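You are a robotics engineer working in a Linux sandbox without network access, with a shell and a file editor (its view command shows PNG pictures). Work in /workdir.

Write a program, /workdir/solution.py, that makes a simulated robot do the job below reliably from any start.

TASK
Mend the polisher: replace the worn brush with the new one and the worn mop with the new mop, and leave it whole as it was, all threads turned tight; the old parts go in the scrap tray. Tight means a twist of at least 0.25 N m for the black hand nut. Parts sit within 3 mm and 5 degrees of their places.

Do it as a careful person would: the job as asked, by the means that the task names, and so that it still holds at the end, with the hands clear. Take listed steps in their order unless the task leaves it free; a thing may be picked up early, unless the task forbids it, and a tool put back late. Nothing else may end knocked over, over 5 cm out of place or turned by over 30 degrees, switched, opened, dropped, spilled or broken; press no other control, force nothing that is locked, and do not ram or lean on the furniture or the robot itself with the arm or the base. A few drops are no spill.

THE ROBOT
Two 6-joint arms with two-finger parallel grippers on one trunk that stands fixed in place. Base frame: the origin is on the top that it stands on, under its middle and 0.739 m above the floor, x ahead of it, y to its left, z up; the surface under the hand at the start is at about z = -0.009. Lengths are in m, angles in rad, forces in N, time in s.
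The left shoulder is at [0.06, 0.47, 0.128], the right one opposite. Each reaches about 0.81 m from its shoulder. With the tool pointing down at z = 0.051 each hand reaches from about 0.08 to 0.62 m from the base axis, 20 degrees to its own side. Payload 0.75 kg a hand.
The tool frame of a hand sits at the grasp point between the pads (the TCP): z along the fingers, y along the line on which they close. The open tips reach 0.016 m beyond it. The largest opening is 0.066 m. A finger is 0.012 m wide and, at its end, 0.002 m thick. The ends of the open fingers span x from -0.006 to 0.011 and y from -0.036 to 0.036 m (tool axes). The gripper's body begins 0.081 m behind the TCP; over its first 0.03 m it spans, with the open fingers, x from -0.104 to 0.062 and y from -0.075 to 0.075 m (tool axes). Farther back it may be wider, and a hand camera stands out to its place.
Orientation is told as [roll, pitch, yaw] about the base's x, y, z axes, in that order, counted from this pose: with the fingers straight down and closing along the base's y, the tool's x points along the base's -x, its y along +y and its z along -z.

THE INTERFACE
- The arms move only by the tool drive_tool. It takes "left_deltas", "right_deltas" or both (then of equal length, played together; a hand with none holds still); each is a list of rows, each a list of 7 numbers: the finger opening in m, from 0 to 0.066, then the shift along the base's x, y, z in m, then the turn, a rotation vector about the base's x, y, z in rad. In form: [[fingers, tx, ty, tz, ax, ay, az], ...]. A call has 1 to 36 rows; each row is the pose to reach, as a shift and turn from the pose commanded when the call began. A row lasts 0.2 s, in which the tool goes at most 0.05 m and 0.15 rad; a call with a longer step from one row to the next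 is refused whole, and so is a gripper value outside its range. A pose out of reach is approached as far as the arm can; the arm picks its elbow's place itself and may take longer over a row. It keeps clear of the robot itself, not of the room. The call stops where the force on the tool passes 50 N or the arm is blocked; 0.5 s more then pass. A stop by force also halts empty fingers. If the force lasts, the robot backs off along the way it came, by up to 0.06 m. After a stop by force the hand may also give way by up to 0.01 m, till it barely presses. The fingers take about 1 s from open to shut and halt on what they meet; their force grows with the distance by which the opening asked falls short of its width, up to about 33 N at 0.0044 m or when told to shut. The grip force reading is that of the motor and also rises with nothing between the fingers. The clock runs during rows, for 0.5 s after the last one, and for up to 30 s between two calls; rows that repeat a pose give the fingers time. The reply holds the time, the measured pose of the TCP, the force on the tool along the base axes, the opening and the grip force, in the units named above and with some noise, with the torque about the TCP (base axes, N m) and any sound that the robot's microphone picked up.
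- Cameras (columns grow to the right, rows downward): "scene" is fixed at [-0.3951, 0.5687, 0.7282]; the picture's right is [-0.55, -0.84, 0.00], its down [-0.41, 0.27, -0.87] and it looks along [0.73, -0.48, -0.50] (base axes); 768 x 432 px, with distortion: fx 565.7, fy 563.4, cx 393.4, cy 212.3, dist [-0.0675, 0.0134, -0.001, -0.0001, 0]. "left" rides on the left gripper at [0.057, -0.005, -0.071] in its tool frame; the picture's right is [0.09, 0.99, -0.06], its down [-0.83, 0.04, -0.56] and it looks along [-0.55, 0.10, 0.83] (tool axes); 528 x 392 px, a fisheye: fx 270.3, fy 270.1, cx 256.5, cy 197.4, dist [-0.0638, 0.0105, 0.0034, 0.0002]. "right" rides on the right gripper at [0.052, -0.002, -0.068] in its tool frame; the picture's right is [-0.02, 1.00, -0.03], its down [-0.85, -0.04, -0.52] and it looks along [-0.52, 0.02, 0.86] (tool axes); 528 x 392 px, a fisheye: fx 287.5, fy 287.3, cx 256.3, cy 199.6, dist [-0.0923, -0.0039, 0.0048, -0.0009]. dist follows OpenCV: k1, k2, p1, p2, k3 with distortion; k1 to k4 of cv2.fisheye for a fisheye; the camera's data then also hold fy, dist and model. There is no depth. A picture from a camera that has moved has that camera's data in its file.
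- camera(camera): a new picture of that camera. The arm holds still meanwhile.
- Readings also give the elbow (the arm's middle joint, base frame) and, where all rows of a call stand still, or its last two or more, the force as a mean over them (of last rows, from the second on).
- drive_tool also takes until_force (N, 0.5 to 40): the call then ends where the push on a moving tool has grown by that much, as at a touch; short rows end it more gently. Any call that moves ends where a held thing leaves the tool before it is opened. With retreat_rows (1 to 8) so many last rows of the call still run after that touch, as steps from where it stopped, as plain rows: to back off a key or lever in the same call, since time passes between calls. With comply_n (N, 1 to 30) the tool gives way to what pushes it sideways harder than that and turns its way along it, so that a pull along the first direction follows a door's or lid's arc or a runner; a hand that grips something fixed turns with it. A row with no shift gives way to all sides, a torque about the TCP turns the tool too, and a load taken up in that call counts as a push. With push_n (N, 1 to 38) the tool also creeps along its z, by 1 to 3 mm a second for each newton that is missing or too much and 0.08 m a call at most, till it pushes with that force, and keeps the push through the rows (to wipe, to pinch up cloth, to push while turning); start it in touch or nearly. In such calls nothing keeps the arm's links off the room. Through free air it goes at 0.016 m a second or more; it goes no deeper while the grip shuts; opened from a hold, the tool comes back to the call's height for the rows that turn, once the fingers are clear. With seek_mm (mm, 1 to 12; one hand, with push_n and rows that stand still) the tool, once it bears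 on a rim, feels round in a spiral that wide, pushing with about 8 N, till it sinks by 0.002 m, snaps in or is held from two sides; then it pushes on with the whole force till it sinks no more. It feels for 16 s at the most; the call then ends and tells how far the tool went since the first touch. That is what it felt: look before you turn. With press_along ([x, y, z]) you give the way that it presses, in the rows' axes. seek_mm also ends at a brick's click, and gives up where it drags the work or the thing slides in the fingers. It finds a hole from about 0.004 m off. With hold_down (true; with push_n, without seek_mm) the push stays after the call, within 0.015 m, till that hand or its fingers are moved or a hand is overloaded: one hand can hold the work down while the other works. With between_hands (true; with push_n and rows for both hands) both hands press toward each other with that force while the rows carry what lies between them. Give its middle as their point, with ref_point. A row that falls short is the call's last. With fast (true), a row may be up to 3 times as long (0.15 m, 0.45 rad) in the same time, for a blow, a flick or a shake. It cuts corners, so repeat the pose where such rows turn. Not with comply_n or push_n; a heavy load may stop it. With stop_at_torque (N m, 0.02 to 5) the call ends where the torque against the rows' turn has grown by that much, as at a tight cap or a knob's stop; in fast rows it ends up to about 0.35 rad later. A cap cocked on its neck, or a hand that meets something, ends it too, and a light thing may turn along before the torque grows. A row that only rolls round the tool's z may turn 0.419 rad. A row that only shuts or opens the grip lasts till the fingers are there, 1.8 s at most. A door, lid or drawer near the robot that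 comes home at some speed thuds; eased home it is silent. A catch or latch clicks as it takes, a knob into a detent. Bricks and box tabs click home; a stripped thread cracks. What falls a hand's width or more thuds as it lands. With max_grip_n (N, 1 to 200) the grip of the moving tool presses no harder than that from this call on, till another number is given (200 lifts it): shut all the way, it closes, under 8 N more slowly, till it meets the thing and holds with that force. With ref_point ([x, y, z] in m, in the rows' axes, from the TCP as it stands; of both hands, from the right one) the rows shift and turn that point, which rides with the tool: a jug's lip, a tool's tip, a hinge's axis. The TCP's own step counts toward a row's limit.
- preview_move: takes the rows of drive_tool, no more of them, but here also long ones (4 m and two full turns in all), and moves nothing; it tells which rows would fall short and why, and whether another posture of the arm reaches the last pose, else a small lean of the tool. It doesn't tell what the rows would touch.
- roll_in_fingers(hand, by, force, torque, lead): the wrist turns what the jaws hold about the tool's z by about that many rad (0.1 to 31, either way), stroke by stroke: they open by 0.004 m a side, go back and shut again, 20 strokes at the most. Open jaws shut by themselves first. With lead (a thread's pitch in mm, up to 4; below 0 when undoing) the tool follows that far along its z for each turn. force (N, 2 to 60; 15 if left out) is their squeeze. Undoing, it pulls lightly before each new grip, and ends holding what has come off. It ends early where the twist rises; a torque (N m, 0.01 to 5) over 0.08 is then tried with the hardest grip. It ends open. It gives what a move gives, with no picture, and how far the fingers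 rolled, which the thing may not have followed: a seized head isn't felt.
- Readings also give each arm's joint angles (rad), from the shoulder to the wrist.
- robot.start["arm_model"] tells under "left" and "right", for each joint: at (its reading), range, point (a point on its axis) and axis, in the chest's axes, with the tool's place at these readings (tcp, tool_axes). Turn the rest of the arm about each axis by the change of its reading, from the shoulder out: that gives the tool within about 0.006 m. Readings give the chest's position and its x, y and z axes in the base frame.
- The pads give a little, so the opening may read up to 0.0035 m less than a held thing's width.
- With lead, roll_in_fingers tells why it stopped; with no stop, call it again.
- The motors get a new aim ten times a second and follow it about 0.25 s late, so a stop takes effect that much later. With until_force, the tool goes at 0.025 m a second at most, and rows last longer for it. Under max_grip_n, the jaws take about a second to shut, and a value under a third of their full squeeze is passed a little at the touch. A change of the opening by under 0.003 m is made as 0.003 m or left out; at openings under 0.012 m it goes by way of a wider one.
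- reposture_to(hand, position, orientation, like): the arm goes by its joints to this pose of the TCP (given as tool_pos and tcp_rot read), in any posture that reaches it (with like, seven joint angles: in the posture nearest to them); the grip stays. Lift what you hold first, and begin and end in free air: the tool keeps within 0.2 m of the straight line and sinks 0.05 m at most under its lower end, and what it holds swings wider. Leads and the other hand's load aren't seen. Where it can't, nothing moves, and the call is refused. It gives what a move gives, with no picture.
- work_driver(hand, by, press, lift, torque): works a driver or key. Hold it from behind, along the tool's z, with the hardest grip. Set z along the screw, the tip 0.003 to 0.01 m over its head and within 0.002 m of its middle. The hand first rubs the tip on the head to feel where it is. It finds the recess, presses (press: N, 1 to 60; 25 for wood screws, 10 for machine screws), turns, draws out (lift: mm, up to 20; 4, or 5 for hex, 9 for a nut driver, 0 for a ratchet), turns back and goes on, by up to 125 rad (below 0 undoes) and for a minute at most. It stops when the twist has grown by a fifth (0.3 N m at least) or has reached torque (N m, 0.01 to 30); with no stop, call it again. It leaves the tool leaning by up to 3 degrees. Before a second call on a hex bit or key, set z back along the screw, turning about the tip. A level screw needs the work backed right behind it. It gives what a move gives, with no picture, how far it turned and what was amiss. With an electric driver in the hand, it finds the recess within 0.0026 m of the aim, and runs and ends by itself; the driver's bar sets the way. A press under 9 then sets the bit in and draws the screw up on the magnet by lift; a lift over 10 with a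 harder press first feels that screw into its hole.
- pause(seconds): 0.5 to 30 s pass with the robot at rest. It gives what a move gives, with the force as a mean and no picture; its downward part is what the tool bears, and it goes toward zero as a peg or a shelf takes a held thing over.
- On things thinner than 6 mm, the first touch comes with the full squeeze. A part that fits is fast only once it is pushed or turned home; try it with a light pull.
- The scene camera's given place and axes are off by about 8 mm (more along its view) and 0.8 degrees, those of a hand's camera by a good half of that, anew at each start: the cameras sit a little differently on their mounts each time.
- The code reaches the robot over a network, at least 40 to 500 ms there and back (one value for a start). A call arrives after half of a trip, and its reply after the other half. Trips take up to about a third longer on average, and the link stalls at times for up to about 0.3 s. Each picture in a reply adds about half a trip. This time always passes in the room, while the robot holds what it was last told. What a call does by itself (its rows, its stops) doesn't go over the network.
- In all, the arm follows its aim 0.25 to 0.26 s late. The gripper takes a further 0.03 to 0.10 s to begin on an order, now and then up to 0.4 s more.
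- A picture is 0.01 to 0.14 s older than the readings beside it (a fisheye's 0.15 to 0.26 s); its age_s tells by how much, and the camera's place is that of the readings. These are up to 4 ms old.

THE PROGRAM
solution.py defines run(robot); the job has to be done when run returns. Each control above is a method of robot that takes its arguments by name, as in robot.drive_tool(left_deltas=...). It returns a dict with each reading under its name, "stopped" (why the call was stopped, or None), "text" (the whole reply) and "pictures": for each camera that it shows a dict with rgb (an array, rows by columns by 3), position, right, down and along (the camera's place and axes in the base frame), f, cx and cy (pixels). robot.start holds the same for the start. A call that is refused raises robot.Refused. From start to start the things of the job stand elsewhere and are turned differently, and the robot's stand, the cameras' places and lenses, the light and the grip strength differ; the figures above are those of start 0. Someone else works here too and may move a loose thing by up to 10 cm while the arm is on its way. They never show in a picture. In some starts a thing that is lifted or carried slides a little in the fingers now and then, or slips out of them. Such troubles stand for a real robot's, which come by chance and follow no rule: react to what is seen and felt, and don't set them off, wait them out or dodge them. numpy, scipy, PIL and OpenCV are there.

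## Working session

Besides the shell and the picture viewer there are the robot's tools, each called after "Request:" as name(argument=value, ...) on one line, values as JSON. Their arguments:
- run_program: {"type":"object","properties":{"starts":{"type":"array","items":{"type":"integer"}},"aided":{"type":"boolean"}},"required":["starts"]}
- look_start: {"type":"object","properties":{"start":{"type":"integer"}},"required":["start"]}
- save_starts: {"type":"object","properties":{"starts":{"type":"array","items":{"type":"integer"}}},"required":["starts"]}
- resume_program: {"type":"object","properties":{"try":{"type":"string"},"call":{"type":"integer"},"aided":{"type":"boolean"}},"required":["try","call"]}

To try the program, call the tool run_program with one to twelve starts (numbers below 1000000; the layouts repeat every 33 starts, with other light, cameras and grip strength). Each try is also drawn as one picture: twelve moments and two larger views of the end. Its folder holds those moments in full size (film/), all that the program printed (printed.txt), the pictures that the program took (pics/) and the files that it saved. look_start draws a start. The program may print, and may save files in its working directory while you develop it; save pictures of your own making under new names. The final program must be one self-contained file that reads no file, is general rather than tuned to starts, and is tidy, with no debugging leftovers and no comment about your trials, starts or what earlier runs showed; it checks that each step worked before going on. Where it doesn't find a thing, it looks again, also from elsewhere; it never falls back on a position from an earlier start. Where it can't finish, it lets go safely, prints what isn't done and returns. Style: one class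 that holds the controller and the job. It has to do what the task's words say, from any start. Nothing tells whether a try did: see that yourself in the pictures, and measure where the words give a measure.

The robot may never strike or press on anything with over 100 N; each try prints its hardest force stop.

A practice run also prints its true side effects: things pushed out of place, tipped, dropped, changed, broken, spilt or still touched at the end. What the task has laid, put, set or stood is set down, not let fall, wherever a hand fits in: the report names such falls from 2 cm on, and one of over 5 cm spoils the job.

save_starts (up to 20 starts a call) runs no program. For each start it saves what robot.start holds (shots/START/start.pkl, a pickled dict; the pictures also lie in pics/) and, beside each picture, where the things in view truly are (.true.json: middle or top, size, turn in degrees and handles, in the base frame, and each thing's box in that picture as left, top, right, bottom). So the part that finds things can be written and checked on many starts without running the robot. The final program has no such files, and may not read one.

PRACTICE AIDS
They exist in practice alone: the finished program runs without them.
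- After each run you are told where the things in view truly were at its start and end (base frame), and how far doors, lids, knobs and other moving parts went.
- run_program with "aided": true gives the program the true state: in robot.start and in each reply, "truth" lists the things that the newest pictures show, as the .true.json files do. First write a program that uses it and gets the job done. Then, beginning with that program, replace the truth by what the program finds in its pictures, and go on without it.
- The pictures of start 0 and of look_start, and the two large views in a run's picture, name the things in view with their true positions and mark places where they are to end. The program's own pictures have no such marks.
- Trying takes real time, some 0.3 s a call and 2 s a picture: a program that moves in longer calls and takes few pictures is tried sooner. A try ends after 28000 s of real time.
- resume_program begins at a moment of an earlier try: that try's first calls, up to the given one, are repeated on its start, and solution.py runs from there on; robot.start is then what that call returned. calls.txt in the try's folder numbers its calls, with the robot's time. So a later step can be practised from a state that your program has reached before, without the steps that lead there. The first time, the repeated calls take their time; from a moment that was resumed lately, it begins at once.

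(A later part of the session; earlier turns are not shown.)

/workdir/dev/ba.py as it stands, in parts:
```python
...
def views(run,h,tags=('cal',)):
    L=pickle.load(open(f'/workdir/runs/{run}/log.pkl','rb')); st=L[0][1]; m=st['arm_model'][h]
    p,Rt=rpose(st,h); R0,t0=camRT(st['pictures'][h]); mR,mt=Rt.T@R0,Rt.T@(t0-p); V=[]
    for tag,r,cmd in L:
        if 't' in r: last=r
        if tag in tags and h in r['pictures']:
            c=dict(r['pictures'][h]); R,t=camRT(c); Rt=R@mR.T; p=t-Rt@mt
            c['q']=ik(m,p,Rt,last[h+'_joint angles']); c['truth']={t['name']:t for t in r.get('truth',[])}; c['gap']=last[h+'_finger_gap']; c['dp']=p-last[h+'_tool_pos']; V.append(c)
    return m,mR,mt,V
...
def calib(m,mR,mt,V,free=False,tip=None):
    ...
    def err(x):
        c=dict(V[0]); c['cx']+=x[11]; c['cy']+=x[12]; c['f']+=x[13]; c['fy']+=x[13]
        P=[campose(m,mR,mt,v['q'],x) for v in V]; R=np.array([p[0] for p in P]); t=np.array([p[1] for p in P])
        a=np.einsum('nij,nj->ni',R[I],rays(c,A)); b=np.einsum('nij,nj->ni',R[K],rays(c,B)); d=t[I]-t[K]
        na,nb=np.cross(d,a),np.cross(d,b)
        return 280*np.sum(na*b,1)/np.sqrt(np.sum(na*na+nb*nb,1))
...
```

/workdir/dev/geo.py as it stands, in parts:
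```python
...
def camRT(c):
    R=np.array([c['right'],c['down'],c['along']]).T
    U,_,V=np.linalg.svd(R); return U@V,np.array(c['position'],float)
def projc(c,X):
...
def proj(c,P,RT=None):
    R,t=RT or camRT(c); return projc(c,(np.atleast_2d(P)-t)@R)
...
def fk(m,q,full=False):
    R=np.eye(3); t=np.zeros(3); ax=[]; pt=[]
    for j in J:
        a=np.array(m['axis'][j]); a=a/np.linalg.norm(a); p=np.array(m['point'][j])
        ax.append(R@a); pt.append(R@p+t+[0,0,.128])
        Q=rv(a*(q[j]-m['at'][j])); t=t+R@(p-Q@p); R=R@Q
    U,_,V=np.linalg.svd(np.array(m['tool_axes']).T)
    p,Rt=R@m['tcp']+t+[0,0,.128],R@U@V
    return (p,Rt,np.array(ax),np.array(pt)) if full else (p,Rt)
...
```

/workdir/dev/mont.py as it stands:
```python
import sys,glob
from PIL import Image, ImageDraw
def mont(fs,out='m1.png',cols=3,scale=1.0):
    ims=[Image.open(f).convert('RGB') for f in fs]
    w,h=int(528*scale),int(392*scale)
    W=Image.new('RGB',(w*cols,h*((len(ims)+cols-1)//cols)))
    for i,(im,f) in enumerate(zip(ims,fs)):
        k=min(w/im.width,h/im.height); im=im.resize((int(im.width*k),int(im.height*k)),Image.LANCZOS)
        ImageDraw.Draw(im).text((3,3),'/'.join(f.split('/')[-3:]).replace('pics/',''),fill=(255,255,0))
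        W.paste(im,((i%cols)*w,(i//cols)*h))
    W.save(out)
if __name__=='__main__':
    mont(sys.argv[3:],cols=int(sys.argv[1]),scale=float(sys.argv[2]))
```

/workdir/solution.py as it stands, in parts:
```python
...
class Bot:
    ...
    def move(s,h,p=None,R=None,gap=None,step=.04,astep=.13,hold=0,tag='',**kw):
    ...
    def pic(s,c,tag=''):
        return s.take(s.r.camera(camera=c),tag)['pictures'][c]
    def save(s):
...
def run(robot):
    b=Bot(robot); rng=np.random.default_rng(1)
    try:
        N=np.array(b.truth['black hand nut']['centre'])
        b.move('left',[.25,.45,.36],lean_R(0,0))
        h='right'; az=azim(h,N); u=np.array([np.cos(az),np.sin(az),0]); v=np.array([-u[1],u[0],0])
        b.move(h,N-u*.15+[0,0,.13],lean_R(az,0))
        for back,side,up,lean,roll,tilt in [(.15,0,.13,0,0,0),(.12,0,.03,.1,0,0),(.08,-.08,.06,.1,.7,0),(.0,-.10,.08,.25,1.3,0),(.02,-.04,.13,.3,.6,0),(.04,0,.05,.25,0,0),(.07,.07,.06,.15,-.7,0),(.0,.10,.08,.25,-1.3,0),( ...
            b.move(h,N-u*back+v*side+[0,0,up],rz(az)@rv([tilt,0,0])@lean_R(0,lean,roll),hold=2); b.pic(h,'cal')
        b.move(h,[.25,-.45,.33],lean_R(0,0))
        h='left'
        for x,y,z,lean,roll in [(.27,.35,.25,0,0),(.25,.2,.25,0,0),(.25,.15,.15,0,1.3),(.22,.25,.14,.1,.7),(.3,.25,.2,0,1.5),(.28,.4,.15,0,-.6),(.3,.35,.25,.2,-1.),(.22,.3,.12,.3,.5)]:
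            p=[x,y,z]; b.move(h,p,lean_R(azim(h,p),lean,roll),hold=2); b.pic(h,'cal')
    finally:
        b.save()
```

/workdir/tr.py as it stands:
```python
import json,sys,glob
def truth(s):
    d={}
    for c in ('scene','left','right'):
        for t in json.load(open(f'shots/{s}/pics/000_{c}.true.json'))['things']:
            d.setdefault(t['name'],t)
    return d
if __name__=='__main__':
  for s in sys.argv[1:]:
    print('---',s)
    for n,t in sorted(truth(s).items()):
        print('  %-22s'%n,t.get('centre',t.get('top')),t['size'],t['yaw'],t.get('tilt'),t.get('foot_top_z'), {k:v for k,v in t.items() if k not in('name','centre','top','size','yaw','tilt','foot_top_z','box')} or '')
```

View /workdir/m1.png

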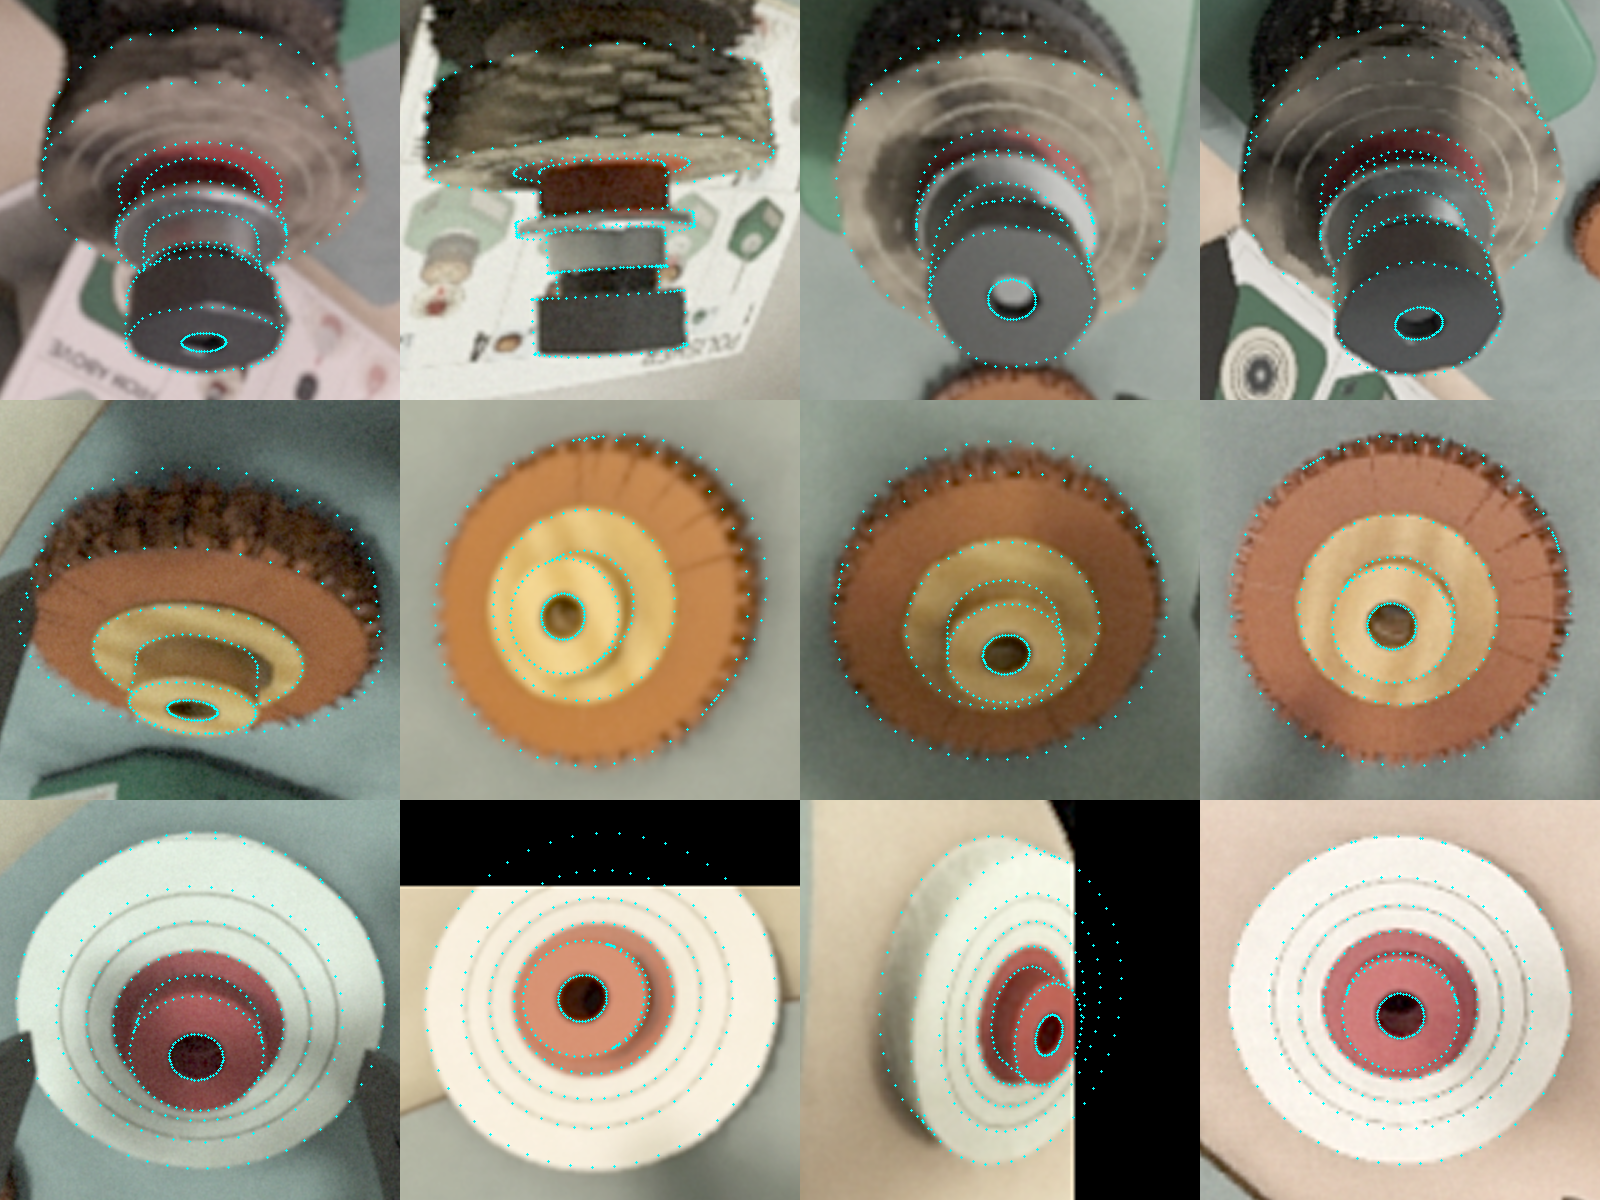

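```bash
cd /workdir; mkdir -p src; cat > src/a_head.py <<'E'
"""Mends the polisher: swaps its worn brush and mop for new ones and tightens the hand nut.

Each arm first calibrates its joints and its camera from a few pictures. Parts are then found
by fitting their outlines to the pictures. The right hand does all the work at the spindle; the
left hand brings the new parts to a free place on the table that both can reach.
"""
from types import SimpleNamespace

import cv2
import numpy as np
from scipy.spatial.transform import Rotation

UP = np.array([0.0, 0.0, 1.0])
FINGERS_DOWN = np.diag([-1.0, 1.0, -1.0])
JOINTS = [0, 1, 3, 4, 5, 6]
DEAD_BAND = np.array([2.0, 5.5, 7.0, 2.0, 2.8, 2.3]) * 1e-3
WIDE_OPEN = 0.066
FINGER_TIP = np.array([0.003, 0.0, 0.0157])
TIP_HALF_WIDTH = 0.005
WRIST_TO_TCP = 0.2

# Shapes are in mm at scale 1, with z = 0 at the top. A tier is a cylinder (radius, bottom, top,
# depth of its six lobes); a ring is a further visible circle (radius, z). A part is gripped
# across `width`, with the finger tips `depth` below its top.
NUT = SimpleNamespace(name="hand nut", width=34, depth=20, height=19,
                      tiers=[(17.6, -13, 0, 0.03), (11.5, -19, -13, 0)], rings=[(4.9, 0)])
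FLANGE = SimpleNamespace(name="flange", width=27, depth=9, height=12,
                         tiers=[(13.5, -9.5, 0, 0), (21, -12, -9.5, 0)], rings=[(6, 0)])
NEW_MOP = SimpleNamespace(name="new mop", width=31, depth=11.5, height=30,
                          tiers=[(15.5, -11.6, 0, 0), (47.3, -30, -12, 0)],
                          rings=[(6, 0), (21.2, -11.6)])
WORN_MOP = SimpleNamespace(name="worn mop", width=31, depth=11.5, height=30,
                           tiers=[(15.5, -11.6, 0, 0), (41.8, -30, -12, 0)],
                           rings=[(6, 0), (21.2, -11.6)])
NEW_BRUSH = SimpleNamespace(name="new brush", width=31, depth=11.5, height=34,
                            tiers=[(15.5, -12, 0, 0), (45.8, -33, -13.5, 0)],
                            rings=[(6, 0), (26.9, -12)])
WORN_BRUSH = SimpleNamespace(name="worn brush", width=31, depth=11.5, height=34,
                             tiers=[(15.5, -12, 0, 0), (39, -33, -13.5, 0)],
                             rings=[(6, 0), (26.9, -12)])
STACK = SimpleNamespace(name="polisher", rings=[(4.9, 0), (21.2, -42.6)],
                        tiers=NUT.tiers + [(13.5, -28.5, -19, 0), (21, -31, -28.5, 0),
                                           (15.5, -42.6, -31, 0), (41.8, -61, -43, 0)])


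def unit(v):
    return v / np.maximum(np.linalg.norm(v, axis=-1, keepdims=True), 1e-12)


def turn(vector):
    return cv2.Rodrigues(np.asarray(vector, float))[0]


def turn_vector(matrix):
    return Rotation.from_matrix(matrix).as_rotvec()


def turn_onto(a, b):
    """The smallest rotation that takes direction a to direction b."""
    axis = np.cross(a, b)
    return turn(unit(axis) * np.arctan2(np.linalg.norm(axis), np.dot(a, b)))


def orthonormal(columns):
    u, _, v = np.linalg.svd(np.array(columns, float).T)
    return u @ v


def tool_axes(heading, lean=0.0, roll=0.0):
    """Fingers down, rolled about their length, then leaning with their tips toward the heading."""
    return turn(heading * UP) @ turn([0, -lean, 0]) @ turn(roll * UP) @ FINGERS_DOWN


def lattice(*axes):
    return np.stack(np.meshgrid(*axes, indexing="ij"), -1)


def span(half, step):
    count = int(round(half / step))
    return np.arange(-count, count + 1) * step


def forward(arm, joints, with_jacobian=False):
    """Position and axes of the tool at these joint angles."""
    rot, shift, axes, points = np.eye(3), arm.chest, [], []
    for axis, point, angle in zip(arm.axes, arm.points, joints - arm.model_joints):
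        axes.append(rot @ axis)
        points.append(rot @ point + shift)
        step = turn(axis * angle)
        shift = shift + rot @ (point - step @ point)
        rot = rot @ step
    pose = rot @ arm.model_tcp + shift, rot @ arm.model_axes
    if with_jacobian:
        return *pose, np.hstack([np.cross(axes, pose[0] - np.array(points)), axes]).T
    return pose


def inverse(arm, position, axes, joints):
    """The joint angles for a tool pose, in the posture of the given ones."""
    for _ in range(60):
        at, rot, jacobian = forward(arm, joints, True)
        error = np.r_[position - at, turn_vector(axes @ rot.T)]
        if np.linalg.norm(error) < 1e-6:
            if np.all((joints > arm.limits[:, 0]) & (joints < arm.limits[:, 1])):
                return joints
            break
        step = np.linalg.solve(jacobian.T @ jacobian + 1e-6 * np.eye(6), jacobian.T @ error)
        joints = joints + step * min(1.0, 0.3 / np.abs(step).max())
        joints[2] = max(joints[2], 0.3)
    raise RuntimeError(f"the {arm.side} hand can't reach {np.round(position, 3)}")


def fisheye_gain(lens, angle):
    k, square = lens["dist"], angle * angle
    return 1 + square * (k[0] + square * (k[1] + square * (k[2] + square * k[3])))


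def project(view, points):
    lens, local = view.lens, (points - view.eye) @ view.axes
    radius = np.hypot(local[..., 0], local[..., 1]) + 1e-12
    angle = np.minimum(np.arctan2(radius, local[..., 2]), 1.5)
    spread = (angle * fisheye_gain(lens, angle) / radius)[..., None]
    return local[..., :2] * spread * [lens["f"], lens["fy"]] + [lens["cx"], lens["cy"]]


def sight_lines(lens, pixels):
    """Unit rays through these pixels, in the camera's axes."""
    flat = (pixels - [lens["cx"], lens["cy"]]) / [lens["f"], lens["fy"]]
    angle = radius = np.linalg.norm(flat, axis=-1, keepdims=True)
    for _ in range(12):
        angle = radius / fisheye_gain(lens, angle)
    return np.concatenate([unit(flat) * np.sin(angle), np.cos(angle)], -1)


def sample(image, pixels, mode=cv2.INTER_LINEAR):
    return cv2.remap(image, pixels.astype(np.float32), None, mode)


def tone(rgb):
    """A lightly smoothed picture in which the grain is about as strong in light and shade."""
    return cv2.GaussianBlur(16 * np.sqrt(rgb.astype(np.float32) + 4), (0, 0), 0.9)


def edge_field(image):
    """Per pixel, the doubled angle of the edge's normal as a vector up to 1 long."""
    soft = cv2.GaussianBlur(image, (0, 0), 0.8)
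    gx, gy = cv2.Sobel(soft, -1, 1, 0) / 8, cv2.Sobel(soft, -1, 0, 1) / 8
    xx, yy, xy = (gx * gx).sum(2), (gy * gy).sum(2), (gx * gy).sum(2)
    return np.dstack([xx - yy, 2 * xy]) / (xx + yy + 16)[..., None]


def edge_normals(view, points, tangents):
    pixels = project(view, points)
    return pixels, unit(project(view, points + 1e-4 * tangents) - pixels)[..., ::-1] * [1, -1]


def nearest_edges(view, pixels, normals, reach):
    """How far along each normal the picture's edge lies, and how much to trust it."""
    steps = np.arange(-reach - 1, reach + 1.01, 0.25)
    line = pixels[:, None] + normals[:, None] * steps[:, None]
    profile = sample(view.tone, line, cv2.INTER_CUBIC)
    slope = np.linalg.norm(profile[:, 4:] - profile[:, :-4], axis=2)
    peaks = slope[:, 1:-1] * (slope[:, 1:-1] > slope[:, :-2]) * (slope[:, 1:-1] >= slope[:, 2:])
    steps = steps[3:-3]
    best = (np.sqrt(peaks) / (1 + (steps / reach) ** 2)).argmax(1)
    strength = peaks[np.arange(len(best)), best] ** 2
    return steps[best], strength / (strength + 25) * sample(view.clear, line, cv2.INTER_NEAREST).min(1)


def circle(radius, z, lobes=0.0):
    angles = np.linspace(0, 2 * np.pi, 48, endpoint=False)
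    radii = radius * (1 + lobes * np.cos(6 * angles))
    points = np.c_[radii * np.cos(angles), radii * np.sin(angles), np.full(48, z)]
    return points, unit(np.roll(points, -1, 0) - np.roll(points, 1, 0))


def part_axes(state):
    """A part's state is its top's middle (3), its tilt (2), its turn and its scale."""
    return turn([state[3], state[4], 0]) @ turn(state[5] * UP)


def part_state(top, axes, scale):
    tilt = turn_onto(UP, axes[:, 2])
    return np.r_[top, turn_vector(tilt)[:2], turn_vector(tilt.T @ axes)[2], scale]


def on_part(state, points):
    return state[:3] + 1e-3 * state[6] * np.asarray(points) @ part_axes(state).T


def outline(shape, state, view):
    """Points on the shape's edges that it doesn't hide from the camera, and their tangents."""
    eye = (view.eye - state[:3]) @ part_axes(state) / (1e-3 * state[6])
    curves = [circle(*ring) for ring in shape.rings]
    for radius, bottom, top, lobes in shape.tiers:
        curves += [circle(radius, bottom, lobes), circle(radius, top, lobes)]
        rim = curves[-1][0][:, :2]
        side = unit(rim - eye[:2]) @ [eye[1], -eye[0]]
        heights = np.linspace(bottom, top, max(6, int((top - bottom) / 2)))[1:-1, None]
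        if np.hypot(*eye[:2]) > 1.5 * radius:
            curves += [(np.r_[rim[k], 0] + heights * UP, UP + 0 * heights)
                       for k in (side.argmin(), side.argmax())]
    points, tangents = (np.concatenate(column) for column in zip(*curves))
    ray = eye - points
    rise = np.where(np.abs(ray[:, 2]) < 1e-6, 1e-6, ray[:, 2])
    closest = -(points[:, :2] * ray[:, :2]).sum(1) / (ray[:, :2] ** 2).sum(1)
    seen = np.ones(len(points), bool)
    for radius, bottom, top, lobes in shape.tiers:
        ends = (np.array([[bottom], [top]]) - 0.2 - points[:, 2]) / rise
        first, last = np.maximum(ends.min(0), 0), ends.max(0)
        passing = points + ray * np.clip(closest, first, last)[:, None]
        seen &= (last <= first) | (np.hypot(passing[:, 0], passing[:, 1]) > radius * (0.99 - lobes))
    return points[seen], tangents[seen] @ part_axes(state).T


def agreement(shape, state, views, shifts=np.zeros((1, 3))):
    """How well the pictures' edges follow the outline (0 to 1), for each shift of the part."""
    total, shown, count = 0.0, 0.0, 0
    for view in views:
        points, tangents = (column[::2] for column in outline(shape, state, view))
        points = on_part(state, points)
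        x, y = edge_normals(view, points, tangents)[1].T
        pixels = project(view, points + shifts[:, None])
        field = sample(view.field, pixels)
        total = total + field[..., 0] @ (x * x - y * y) + field[..., 1] @ (2 * x * y)
        shown = shown + sample(view.clear, pixels, cv2.INTER_NEAREST).sum(1)
        count += len(points)
    return total / np.maximum(shown, 0.6 * count)


def best_shift(shape, state, views, across, upward, step):
    shifts = lattice(span(across, step), span(across, step), span(upward, step)).reshape(-1, 3)
    scores = [agreement(shape, state, views, shifts[k:k + 4000]) for k in range(0, len(shifts), 4000)]
    return state + np.r_[shifts[np.concatenate(scores).argmax()], np.zeros(4)]


def refine(shape, state, views, doubt, reaches=(5, 4, 3, 3, 2, 2, 2)):
    """Draws the outline onto the pictures' edges; doubt is how far each number may be off."""
    first, doubt = state, np.asarray(doubt) + 1e-7
    for reach in reaches:
        matrix, vector = np.eye(7), (first - state) / doubt
        for view in views:
            points, tangents = outline(shape, state, view)
            pixels, normals = edge_normals(view, on_part(state, points), tangents)
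            error, trust = nearest_edges(view, pixels, normals, reach)
            slopes = np.array([((project(view, on_part(state + nudge, points)) - pixels) * normals).sum(1)
                               for nudge in np.diag(1e-3 * doubt)]) * 1e3
            weighted = slopes * trust / (1 + (error / (0.35 * reach)) ** 2)
            matrix, vector = matrix + weighted @ slopes.T, vector + weighted @ error
        state = state + doubt * np.linalg.solve(matrix, vector)
    return state


def finger_edges(gap):
    """Points and tangents on the outline of the finger ends, in tool axes."""
    corner = np.array([-1.9, 0, 15.7])
    lines = [(corner, [7.9, 0, 15.7], 8), (corner, [-6.9, 0, -14.3], 12),
             ([7.9, 2.1, 15.7], [13.1, 12.4, -9.3], 12)]
    points = np.concatenate([np.linspace(a, b, n + 4)[2:-2] for a, b, n in lines]) * 1e-3 + [0, gap / 2, 0]
    tangents = np.concatenate([np.tile(unit(np.subtract(b, a)), (n, 1)) for a, b, n in lines])
    return np.r_[points, points * [1, -1, 1]], np.r_[tangents, tangents * [1, -1, 1]]


def unhidden(camera, gap, size):
    """Marks the pixels inside the lens's circle that the fingers don't cover."""
    clear = np.zeros(size, np.uint8)
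    cv2.circle(clear, (int(camera.lens["cx"]), int(camera.lens["cy"])), 262, 1, -1)
    clear[:3] = clear[-3:] = clear[:, :3] = clear[:, -3:] = 0
    finger = np.array([[-3, 0, 16.5], [9, 0, 16.5], [9, 3.5, 16.5], [19, 24, -30], [24, 45, -40],
                       [-9, 0, -20], [-14, 0, -60], [-14, 45, -60]]) * 1e-3 + [0, gap / 2 - 0.0005, 0]
    for side in (1, -1):
        corners = project(camera, finger * [1, side, 1]).round().astype(np.int32)
        cv2.fillConvexPoly(clear, cv2.convexHull(corners), 0)
    return clear


def matched_rays(views):
    """For each spot that two pictures share: both pictures' numbers, both rays and a weight."""
    finder = cv2.SIFT_create(1200, contrastThreshold=0.015, enable_precise_upscale=True)
    spots, matches = [], []
    for view in views:
        keys, looks = finder.detectAndCompute(cv2.cvtColor(view.rgb, cv2.COLOR_RGB2GRAY), view.clear)
        spots.append((keys, np.sqrt(looks / looks.sum(1, keepdims=True))) if len(keys) > 1 else None)
    for a, b in zip(*np.tril_indices(len(views), -1)):
        if spots[a] and spots[b]:
            for best, second in cv2.BFMatcher().knnMatch(spots[a][1], spots[b][1], k=2):
                here, there = spots[a][0][best.queryIdx], spots[b][0][best.trainIdx]
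                if best.distance < 0.8 * second.distance and np.hypot(*np.subtract(here.pt, there.pt)) > 5:
                    matches.append((a, b, here.pt, there.pt, 1 / np.hypot(1, here.size / 6)))
    if len(matches) < 100:
        raise RuntimeError("the pictures show too little to calibrate the arm")
    a, b, here, there, weight = map(np.array, zip(*matches))
    return a, b, sight_lines(views[0].lens, here), sight_lines(views[0].lens, there), weight


def plan_view(view, points):
    """The colours that the picture shows at these points, and which of them it does show."""
    pixels = project(view, points)
    return sample(view.tone, pixels) ** 2 / 256, sample(view.clear, pixels, cv2.INTER_NEAREST) > 0


E
cat > src/b_motion.py <<'E'
class PolisherMender:
    """The arms' controller and the job. Poses are true ones, in the calibrated frame of their arm."""

    def __init__(self, robot):
        self.robot = robot
        self.left, self.right = self.new_arm("left"), self.new_arm("right")
        self.scale = 1.0

    # Readings and motion

    def new_arm(self, side):
        start = self.robot.start
        model, picture = start["arm_model"][side], start["pictures"][side]
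        arm = SimpleNamespace(
            side=side, chest=np.array([0, 0, start["chest position"][2]]),
            axes=unit(np.array(model["axis"])[JOINTS]), points=np.array(model["point"])[JOINTS],
            limits=np.array(model["range"])[JOINTS] + [0.03, -0.03],
            model_joints=np.array(model["at"])[JOINTS], model_tcp=np.array(model["tcp"]),
            model_axes=orthonormal(model["tool_axes"]), offsets=np.zeros(6),
            opening=WIDE_OPEN, way=np.zeros(6), sag=np.zeros(6), band=DEAD_BAND.copy(), held=None)
        arm.shoulder = arm.points[1] + arm.chest
        self.read(arm, start)
        arm.command = arm.joints.copy()
        position, axes = self.pose(arm)
        arm.camera = SimpleNamespace(
            lens={key: picture[key] for key in ("f", "fy", "cx", "cy", "dist")},
            eye=axes.T @ (picture["position"] - position),
            axes=axes.T @ orthonormal([picture["right"], picture["down"], picture["along"]]))
        return arm

    @staticmethod
    def read(arm, reply):
        """Keeps the readings; the tool's pose sharpens the coarsely told joint angles."""
        joints = np.array(reply[f"{arm.side}_joint angles"])[JOINTS]
        axes = Rotation.from_euler("xyz", reply[f"{arm.side}_tcp_rot"]).as_matrix() @ FINGERS_DOWN
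        at, rot, jacobian = forward(arm, joints, True)
        error = np.r_[reply[f"{arm.side}_tool_pos"] - at, turn_vector(axes @ rot.T)]
        weighted = jacobian.T * np.repeat([12.0, 1.0], 3)
        arm.joints = joints + np.linalg.solve(weighted @ jacobian + np.eye(6), weighted @ error)
        arm.gap = reply[f"{arm.side}_finger_gap"]
        arm.force = np.array(reply[f"{arm.side}_wrist_force"])
        arm.torque = np.array(reply[f"{arm.side}_ft_torque"])

    @staticmethod
    def pose(arm):
        return forward(arm, arm.joints + arm.offsets)

    @staticmethod
    def heading(arm, point):
        return np.arctan2(point[1] - arm.shoulder[1], point[0] - arm.shoulder[0])

    def drive(self, arm, commands, **options):
        """Sends one row for each set of joint angles; tells why the robot stopped, if it did."""
        for first in range(0, len(commands), 36):
            origin, axes = forward(arm, arm.command)
            poses = [forward(arm, joints) for joints in commands[first:first + 36]]
            rows = [[float(value) for value in (arm.opening, *(at - origin), *turn_vector(rot @ axes.T))]
                    for at, rot in poses]
            reply = self.robot.drive_tool(**{f"{arm.side}_deltas": rows}, **options)
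            self.read(arm, reply)
            if reply["stopped"]:
                arm.command, arm.way = arm.joints.copy(), np.zeros(6)
                return reply["stopped"]
            arm.command = commands[first + len(rows) - 1]
        return None

    def follow(self, arm, path, free=True, rest=1, **options):
        """Runs through joint readings, leading each joint by its friction and sag.

        In free air, what the joints fall short by is learnt for the next move.
        """
        commands, turned_at, begun = [], arm.joints, arm.joints
        for joints in path:
            moved = np.abs(joints - turned_at) > 6e-4
            arm.way = np.where(moved, np.sign(joints - turned_at), arm.way)
            turned_at = np.where(moved, joints, turned_at)
            commands.append(joints + arm.sag + arm.way * arm.band)
        stopped = self.drive(arm, commands + commands[-1:] * rest, **options)
        if free and not stopped:
            short = np.clip(path[-1] - arm.joints, -0.015, 0.015)
            if np.abs(path[-1] - begun).max() < 0.06:
                band = np.clip(arm.band + arm.way * short / 2, 0.3 * DEAD_BAND, 3 * DEAD_BAND)
                short, arm.band = short - arm.way * (band - arm.band), band
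            arm.sag = np.clip(arm.sag + short, -0.06, 0.06)
        return stopped

    def joint_path(self, arm, poses):
        path = [arm.joints + arm.offsets]
        for position, axes in poses:
            path.append(inverse(arm, position, axes, path[-1]))
        return np.array(path[1:]) - arm.offsets

    def line(self, arm, position, axes, pace=0.03, free=True):
        """Moves the tool straight to a pose."""
        at, rot = self.pose(arm)
        shift, twist = position - at, turn_vector(axes @ rot.T)
        count = int(max(np.linalg.norm(shift) / pace, np.linalg.norm(twist) / 0.11)) + 1
        poses = [(at + part * shift, turn(part * twist) @ rot) for part in np.arange(1, count + 1) / count]
        return self.follow(arm, self.joint_path(arm, poses), free)

    def settle(self, arm, position, axes, within=0.0005):
        """Corrects the tool's place till it is where it should be."""
        for _ in range(7):
            error = position - self.pose(arm)[0]
            if np.hypot(*error[:2]) < within and abs(error[2]) < 1.5 * within:
                break
            self.line(arm, position, axes)

    def set_fingers(self, arm, opening):
        arm.opening = min(opening, WIDE_OPEN)
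        self.drive(arm, [arm.command])

    # Seeing

    def look(self, arm):
        rgb = np.ascontiguousarray(self.robot.camera(camera=arm.side)["pictures"][arm.side]["rgb"], np.uint8)
        return self.place_view(arm, SimpleNamespace(rgb=rgb, tone=tone(rgb), lens=arm.camera.lens,
                                                    joints=arm.joints, gap=arm.gap))

    @staticmethod
    def place_view(arm, view):
        position, axes = forward(arm, view.joints + arm.offsets)
        view.eye, view.axes = position + axes @ arm.camera.eye, axes @ arm.camera.axes
        view.clear = unhidden(arm.camera, view.gap, view.rgb.shape[:2])
        view.field = edge_field(view.tone) * view.clear[..., None]
        return view

    def calibrate(self, arm, views):
        """Finds the joints' offsets and the camera's seat.

        They are those at which rays to the same spot meet and the fingers are where they are seen.
        """
        a, b, rays_a, rays_b, weight = matched_rays(views)
        told = arm.camera
        blend = np.mean([view.tone for view in views], 0)
        fingers = SimpleNamespace(tone=blend, clear=np.ones(blend.shape[:2], np.uint8), **vars(told))
        points, tangents = finger_edges(WIDE_OPEN)
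        shifts = lattice(*[span(0.012, 0.0008)] * 3).reshape(-1, 3)
        x, y = edge_normals(fingers, points, tangents)[1].T
        field = sample(edge_field(blend / 2), project(fingers, points - shifts[:, None]))
        shift = shifts[(field[..., 0] @ (x * x - y * y) + field[..., 1] @ (2 * x * y)).argmax()]
        pixels, normals = edge_normals(fingers, points - shift, tangents)
        beside, trust = nearest_edges(fingers, pixels, normals, 3)

        def unpack(values):
            return np.r_[0, values[:5]], SimpleNamespace(lens=told.lens, eye=told.eye + values[5:8],
                                                         axes=turn(values[8:]) @ told.axes)

        def misfit(values):
            offsets, camera = unpack(values)
            at, rot = map(np.array, zip(*(forward(arm, view.joints + offsets) for view in views)))
            eyes, axes = at + rot @ camera.eye, rot @ camera.axes
            first, second = np.einsum("nij,nj->ni", axes[a], rays_a), np.einsum("nij,nj->ni", axes[b], rays_b)
            plane, other = np.cross(eyes[a] - eyes[b], first), np.cross(eyes[a] - eyes[b], second)
            apart = (plane * second).sum(1) / np.sqrt((plane ** 2 + other ** 2).sum(1))
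            off_finger = ((project(camera, points) - pixels) * normals).sum(1) - beside
            return np.r_[told.lens["f"] * weight * apart, trust * off_finger]

        doubt = np.r_[0.006, 0.006, [0.05] * 3, [0.004] * 3, [0.005] * 3]
        values = np.r_[np.zeros(5), shift, np.zeros(3)]
        for slack in np.repeat([15, 5, 1.5, 0.7, 0.5], 4):
            error = misfit(values)
            slopes = np.array([misfit(values + nudge) - error for nudge in np.diag(1e-3 * doubt)]) * 1e3
            weighted = slopes / (slack + error ** 2 / slack) ** 2
            values = values - doubt * np.linalg.solve(weighted @ slopes.T + np.eye(11),
                                                      weighted @ error + values / doubt)
        if np.mean(np.abs(misfit(values)) < 0.7) < 0.25:
            raise RuntimeError(f"the {arm.side} arm's pictures don't agree with each other")
        arm.offsets, arm.camera = unpack(values)
        arm.limits = arm.limits + arm.offsets[:, None]
        return [self.place_view(arm, view) for view in views]

E
cat > src/c_job.py <<'E'
    def find_polisher(self):
        arm = self.right
        ground = lattice(0.35 + span(0.25, 0.004), span(0.35, 0.004), [0.06])[:, :, 0]
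        for spot in ([0.22, -0.22, 0.34], [0.25, -0.12, 0.36], [0.32, -0.25, 0.34]):
            self.line(arm, np.array(spot), tool_axes(self.heading(arm, spot), 0.1))
            colours, shown = plan_view(self.look(arm), ground)
            red, green, blue = colours.transpose(2, 0, 1)
            greenness = np.clip((green - 0.8 * red - 0.2 * blue) / (green + red + 10) - 0.15, 0, 0.1) * 10
            cover = cv2.GaussianBlur(greenness * shown, (0, 0), 10)
            if cover.max() > 0.25:
                break
        else:
            raise RuntimeError("the polisher isn't to be seen")
        middle = ground.reshape(-1, 3)[cover.argmax()]
        body = ground[(greenness * shown > 0.5) & (np.linalg.norm(ground - middle, axis=2) < 0.15)]
        top = np.r_[np.percentile(body[:, :2], [3, 97], axis=0).mean(0), 0.21]
        heading, views = self.heading(arm, top), []
        for back, aside, above, lean, roll in [
                (0.15, 0, 0.12, 0.1, 0), (0.07, 0.07, 0.06, 0.2, -0.7), (0.03, 0.09, 0.09, 0.35, -1.2),
                (0.06, 0.04, 0.12, 0.4, -0.6), (0.08, 0, 0.08, 0.5, 0), (0.04, -0.09, 0.08, 0.3, 1.2),
                (0.08, -0.08, 0.05, 0.2, 0.7), (0.13, 0, 0.02, 0.1, 0), (0.11, 0, -0.02, 0.7, 0),
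                (0.05, 0, 0.055, 0.3, 0)]:
            self.line(arm, top + turn(heading * UP) @ [-back, aside, above], tool_axes(heading, lean, roll))
            views.append(self.look(arm))
        views = self.calibrate(arm, views)
        state = best_shift(STACK, np.r_[top, 0, 0, 0, 0.975], views[::2], 0.04, 0.025, 0.0025)
        state = refine(STACK, state, views, [0.01, 0.01, 0.01, 0, 0, 0, 0.03])
        state = max((state + yaw * np.eye(7)[5] for yaw in np.arange(12) * np.pi / 36),
                    key=lambda turned: agreement(NUT, turned, views)[0])
        state = refine(STACK, state, views, [0.01, 0.01, 0.01, 0.003, 0.003, 0.2, 0.03])
        self.note('stack', state, agreement(STACK, state, views), top)
        self.scale = state[6]
        self.stack = state
        return state

    def grip_pose(self, shape, state, heading, lean):
        axis = part_axes(state)[:, 2]
        axes = turn_onto(UP, axis) @ tool_axes(heading, lean)
        waist = -0.5e-3 * self.scale * shape.tiers[0][1]
        beyond = (1e-3 * self.scale * shape.depth - waist - TIP_HALF_WIDTH * abs(np.sin(lean))) / np.cos(lean)
        return state[:3] - waist * axis - axes @ (FINGER_TIP - beyond * UP), axes
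E
cat > dev/wrap.py <<'E'


import pickle as _pk, os as _os, sys as _sys, traceback as _tb
np.set_printoptions(precision=4, suppress=True, linewidth=200)
class _Spy:
    def __init__(s, robot, n=0):
        s.r=robot; s.start=robot.start; s.Refused=robot.Refused; s.n=n; s.log=[]; s.truth={}; s.t=0; s.out=open('notes.txt','w'); s.last={}; s.eat(robot.start)
    def eat(s,rep):
        for t in rep.get('truth') or []: s.truth[t['name']]=t
        s.t=rep.get('t',s.t); s.last.update(rep)
    def __getattr__(s,name):
        def call(**kw):
            rep=getattr(s.r,name)(**kw); s.n+=1; s.eat(rep)
            f=_sys._getframe(1); st=[]
            while f and len(st)<8: st.append(f.f_code.co_name); f=f.f_back
            s.log.append((s.n,name,kw,{k:v for k,v in rep.items() if k!='pictures'},st))
            if rep.get('stopped'): print(s.n,s.t,'STOP',rep['stopped'],st[:6],file=s.out,flush=True)
            return rep
        return call
class Dev(PolisherMender):
    def note(s,*a): print(s.robot.n,s.robot.t,*a,file=s.robot.out,flush=True)
    def show(s,arm,tag='',goal=None,thing=None):
        p,R=s.pose(arm); t=s.robot.truth.get(thing)
        s.note(tag,'p',p,*(('e',((p-goal[0])*1e3).round(1),np.degrees(turn_vector(R@goal[1].T)).round(1)) if goal else ()),'F',arm.force,'T',arm.torque,'gap',arm.gap,*((t['centre'],t['foot_top_z'],t['yaw'],t['tilt']) if t else ()))
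    def look(s,arm):
        v=super().look(arm); v.n=s.robot.n; v.side=arm.side; _VIEWS.append({k:x for k,x in vars(v).items() if k not in('tone','field','clear')}); return v
    def check(s,name):
        _pk.dump({k:v for k,v in vars(s).items() if k!='robot'},open(f'ck_{s.robot.n}.pkl','wb')); s.note('CHECKPOINT',name)
_VIEWS=[]
def run(robot):
    if RESUME:
        m=Dev.__new__(Dev); vars(m).update(_pk.load(open(f'/workdir/runs/{RESUME[0]}/ck_{RESUME[1]}.pkl','rb'))); m.robot=_Spy(robot,RESUME[1])
    else: m=Dev(_Spy(robot))
    try: experiment(m)
    except Exception: _tb.print_exc(limit=-3,file=_sys.stdout); _tb.print_exc(file=m.robot.out)
    finally:
        _pk.dump(dict(log=m.robot.log,views=_VIEWS,state={k:v for k,v in vars(m).items() if k!='robot'}),open('log.pkl','wb')); m.robot.out.flush()
RESUME=None
E
cat > dev/x1.py <<'E'
def experiment(m):
    a=m.right
    m.line(m.left,np.array([.25,.42,.35]),tool_axes(-.25,.1))
    st=m.find_polisher(); m.note(a.offsets,a.camera.eye,m.robot.truth['black hand nut'])
    hd=m.heading(a,st); lean=0.0
    off=(st[5]-hd+np.pi/6)%(np.pi/3)-np.pi/6
    g=m.grip_pose(NUT,st,hd+off,lean)
    for i in range(5):
        m.line(a,g[0]+.03*UP,g[1]); m.show(a,'hover',(g[0]+.03*UP,g[1])); m.note(a.band*1e3,a.sag*1e3)
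    m.look(a); m.set_fingers(a,.046)
    for i in range(3):
        m.line(a,*g,pace=.01); m.show(a,'down',g)
    m.look(a); m.check('at nut')
    h0=hd+off
    for k in range(4):
        m.set_fingers(a,0); m.show(a,'shut',None,'black hand nut')
        if k==0: m.look(a)
        hs=np.linspace(h0,hd+np.pi/3,21)[1:]
        for part in np.split(hs,4):
            P=[m.grip_pose(NUT,st,h,lean) for h in part]
            m.follow(a,m.joint_path(a,P),free=False); m.show(a,'turn',P[-1],'black hand nut')
        m.set_fingers(a,.046); m.show(a,'open',P[-1],'black hand nut'); h0=hd-np.pi/3
        st[2]+=.0005
        P=[m.grip_pose(NUT,st,h,lean) for h in np.linspace(hd+np.pi/3,h0,19)[1:]]
        m.follow(a,m.joint_path(a,P)); m.show(a,'back',P[-1],'shoe polisher')
    m.look(a); m.check('x')
    for k in range(4):
        r=m.robot.roll_in_fingers(hand='right',by=-15.,lead=-1.5,force=25); m.read(a,r); m.note(r['text'][r['text'].find('chest axes'):]); m.show(a,'roll',None,'black hand nut'); m.look(a)
        if a.gap<.037: break
E
cat > mk.sh <<'E'
#!/bin/bash
cd /workdir; cat src/a_head.py src/b_motion.py src/c_job.py dev/wrap.py dev/$1.py > solution.py; python3 -c "import solution"; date
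E
chmod +x mk.sh; ./mk.sh x1
```

```text
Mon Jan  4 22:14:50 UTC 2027
```

Request:
run_program(starts=[6], aided=true)

```text
start 6: the program ran to its end; ended at 10 s after 7 calls; force stops 0; side effects: none; picture: runs/006_start6/film.png
truly, at the start (base frame, m): black disc brush middle [0.317, -0.058, 0.096], turned -91.0 degrees; new brush middle [0.27, 0.15, 0.016], turned 8.0 degrees; new mop middle [0.285, 0.412, 0.006], turned -17.0 degrees; steel flange middle [0.317, -0.058, 0.18], turned -91.0 degrees; black hand nut middle [0.317, -0.058, 0.195], turned 66.0 degrees; worn brush middle [0.317, -0.058, 0.129], turned -91.0 degrees; worn mop middle [0.317, -0.058, 0.16], turned -91.0 degrees; scrap top [0.316, -0.313, 0.004], turned 89.0 degrees; shoe polisher middle [0.317, -0.058, 0.1], turned -91.0 degrees; polisher work board middle [0.304, -0.038, -0.004], turned -90.0 degrees; scrap tray middle [0.316, -0.313, 0.015], turned 89.0 degrees; polisher leaflet middle [0.566, 0.221, 0.124], turned -91.0 degrees
truly, at the end (base frame, m): black disc brush middle [0.317, -0.058, 0.096], turned -91.0 degrees; new brush middle [0.27, 0.15, 0.016], turned 8.0 degrees; new mop middle [0.285, 0.412, 0.006], turned -17.0 degrees; steel flange middle [0.317, -0.058, 0.18], turned -91.0 degrees; black hand nut middle [0.317, -0.058, 0.195], turned 66.0 degrees; worn brush middle [0.317, -0.058, 0.129], turned -91.0 degrees; worn mop middle [0.317, -0.058, 0.16], turned -91.0 degrees; scrap top [0.316, -0.313, 0.004], turned 89.0 degrees; scrap tray middle [0.316, -0.313, 0.015], turned 89.0 degrees; shoe polisher middle [0.317, -0.058, 0.1], turned -91.0 degrees; polisher work board middle [0.304, -0.038, -0.004], turned -90.0 degrees
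Traceback (most recent call last):
  File "solution.py", line 548, in run
    try: experiment(m)
         ~~~~~~~~~~^^^
  File "solution.py", line 556, in experiment
    st=m.find_polisher(); m.note(a.offsets,a.camera.eye,m.robot.truth['black hand nut'])
  File "solution.py", line 486, in find_polisher
    raise RuntimeError("the polisher isn't to be seen")
RuntimeError: the polisher isn't to be seen
```

```bash
cd /workdir; cat $(ls -d runs/* | tail -1)/notes.txt | sed 's/  */ /g'
```

```text
Traceback (most recent call last):
 File "solution.py", line 548, in run
 try: experiment(m)
 ~~~~~~~~~~^^^
 File "solution.py", line 556, in experiment
 st=m.find_polisher(); m.note(a.offsets,a.camera.eye,m.robot.truth['black hand nut'])
 File "solution.py", line 486, in find_polisher
 raise RuntimeError("the polisher isn't to be seen")
RuntimeError: the polisher isn't to be seen
```

```bash
cd /workdir; cat > /tmp/i.py <<'E'
import sys; sys.path.insert(0,'/workdir/dev'); sys.path.insert(0,'/workdir')
from geo import *
from tr import truth
for s in range(0,33):
    d=pickle.load(open(f'shots/{s}/start.pkl','rb')); t=truth(s); c=d['pictures']['scene']
    N=np.array(t['black hand nut']['centre']); N[2]=0
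    def col(P):
        u=proj(c,P)[0].round().astype(int); return np.median(c['rgb'][u[1]-1:u[1]+2,u[0]-1:u[0]+2].reshape(-1,3),0).astype(int)
    if s%2==0: print(s,'green',col(N+[-.05,.05,.065]),'board',col(N+[-.08,-.16,0]),'table',col([.12,.15,0]),'tray',col(t['scrap']['top']))
E
python3 /tmp/i.py 2>/dev/null; python3 dev/mont.py 3 .7 $(ls runs/006_start6/pics/*right.png | tail -3)
```

```text
0 green [41 66 51] board [91 94 91] table [163 143 123] tray [133  36  28]
2 green [58 86 69] board [90 92 91] table [195 166 146] tray [156  36  38]
4 green [39 62 47] board [85 90 83] table [26 24 22] tray [83 23 10]
6 green [26 39 34] board [ 95 108 107] table [175 156 133] tray [55 20 12]
8 green [52 86 62] board [109 117 110] table [199 170 149] tray [174  40  41]
10 green [47 79 62] board [89 99 93] table [13 14 10] tray [84 20 13]
12 green [ 70 104  88] board [127 132 140] table [236 199 183] tray [186  58  45]
14 green [50 79 56] board [ 96 107  96] table [196 176 151] tray [103  26  25]
16 green [ 70 102  81] board [106 113 110] table [161 146 118] tray [152  32  24]
18 green [69 94 74] board [121 120 109] table [168 136 119] tray [110  29  28]
20 green [48 93 65] board [ 95 110 107] table [151 149 122] tray [153  46  47]
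22 green [52 78 72] board [84 87 95] table [139 116 107] tray [39 36 40]
24 green [35 58 42] board [90 99 92] table [137 129  94] tray [138  36  36]
26 green [ 65 100  82] board [ 89 103 100] table [165 165 122] tray [140  35  27]
28 green [41 81 53] board [ 91 101  90] table [165 159 113] tray [144  34  27]
30 green [52 91 68] board [108 116 107] table [183 168 130] tray [175  46  22]
32 green [80 93 85] board [ 98 106 111] table [153 131 108] tray [156  42  34]
```

View /workdir/m1.png

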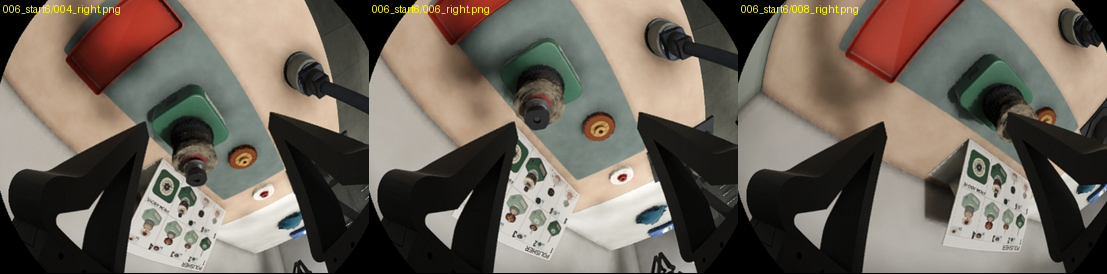

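```bash
cd /workdir; python3 - <<'E'
s=open('src/c_job.py').read()
s=s.replace("""            red, green, blue = colours.transpose(2, 0, 1)
            greenness = np.clip((green - 0.8 * red - 0.2 * blue) / (green + red + 10) - 0.15, 0, 0.1) * 10
            cover = cv2.GaussianBlur(greenness * shown, (0, 0), 10)
""","""            greenness = np.log(colours + 8) @ [-0.7, 1, -0.3]
            green = shown & (greenness > np.percentile(greenness[shown], 75) + 0.1)
            cover = cv2.GaussianBlur(green * 1.0, (0, 0), 10)
""").replace("(greenness * shown > 0.5) &","green &")
open('src/c_job.py','w').write(s)
E
./mk.sh x1
```

```text
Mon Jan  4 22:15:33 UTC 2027
```

Request:
run_program(starts=[6], aided=true)

```text
start 6: the program ran to its end; ended at 196 s after 72 calls; force stops 0; side effects: the hand isn't clear of bp nut; bp nut was turned back after it was tightened; picture: runs/007_start6/film.png
truly, at the start (base frame, m): black disc brush middle [0.317, -0.058, 0.096], turned -91.0 degrees; new brush middle [0.27, 0.15, 0.016], turned 8.0 degrees; new mop middle [0.285, 0.412, 0.006], turned -17.0 degrees; steel flange middle [0.317, -0.058, 0.18], turned -91.0 degrees; black hand nut middle [0.317, -0.058, 0.195], turned 66.0 degrees; worn brush middle [0.317, -0.058, 0.129], turned -91.0 degrees; worn mop middle [0.317, -0.058, 0.16], turned -91.0 degrees; scrap top [0.316, -0.313, 0.004], turned 89.0 degrees; shoe polisher middle [0.317, -0.058, 0.1], turned -91.0 degrees; polisher work board middle [0.304, -0.038, -0.004], turned -90.0 degrees; scrap tray middle [0.316, -0.313, 0.015], turned 89.0 degrees; polisher leaflet middle [0.566, 0.221, 0.124], turned -91.0 degrees
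truly, at the end (base frame, m): black disc brush middle [0.316, -0.06, 0.096], turned -89.0 degrees; new brush middle [0.27, 0.15, 0.016], turned 8.0 degrees; new mop middle [0.285, 0.412, 0.006], turned -17.0 degrees; steel flange middle [0.316, -0.059, 0.18], turned -90.0 degrees; black hand nut middle [0.316, -0.06, 0.198], turned 7.0 degrees; worn brush middle [0.316, -0.06, 0.129], turned -89.0 degrees; worn mop middle [0.316, -0.06, 0.16], turned -89.0 degrees; scrap top [0.317, -0.313, 0.004], turned 89.0 degrees; shoe polisher middle [0.316, -0.06, 0.1], turned -89.0 degrees; polisher work board middle [0.304, -0.038, -0.004], turned -90.0 degrees; scrap tray middle [0.317, -0.313, 0.015], turned 89.0 degrees; polisher leaflet middle [0.566, 0.221, 0.124], turned -91.0 degrees
```

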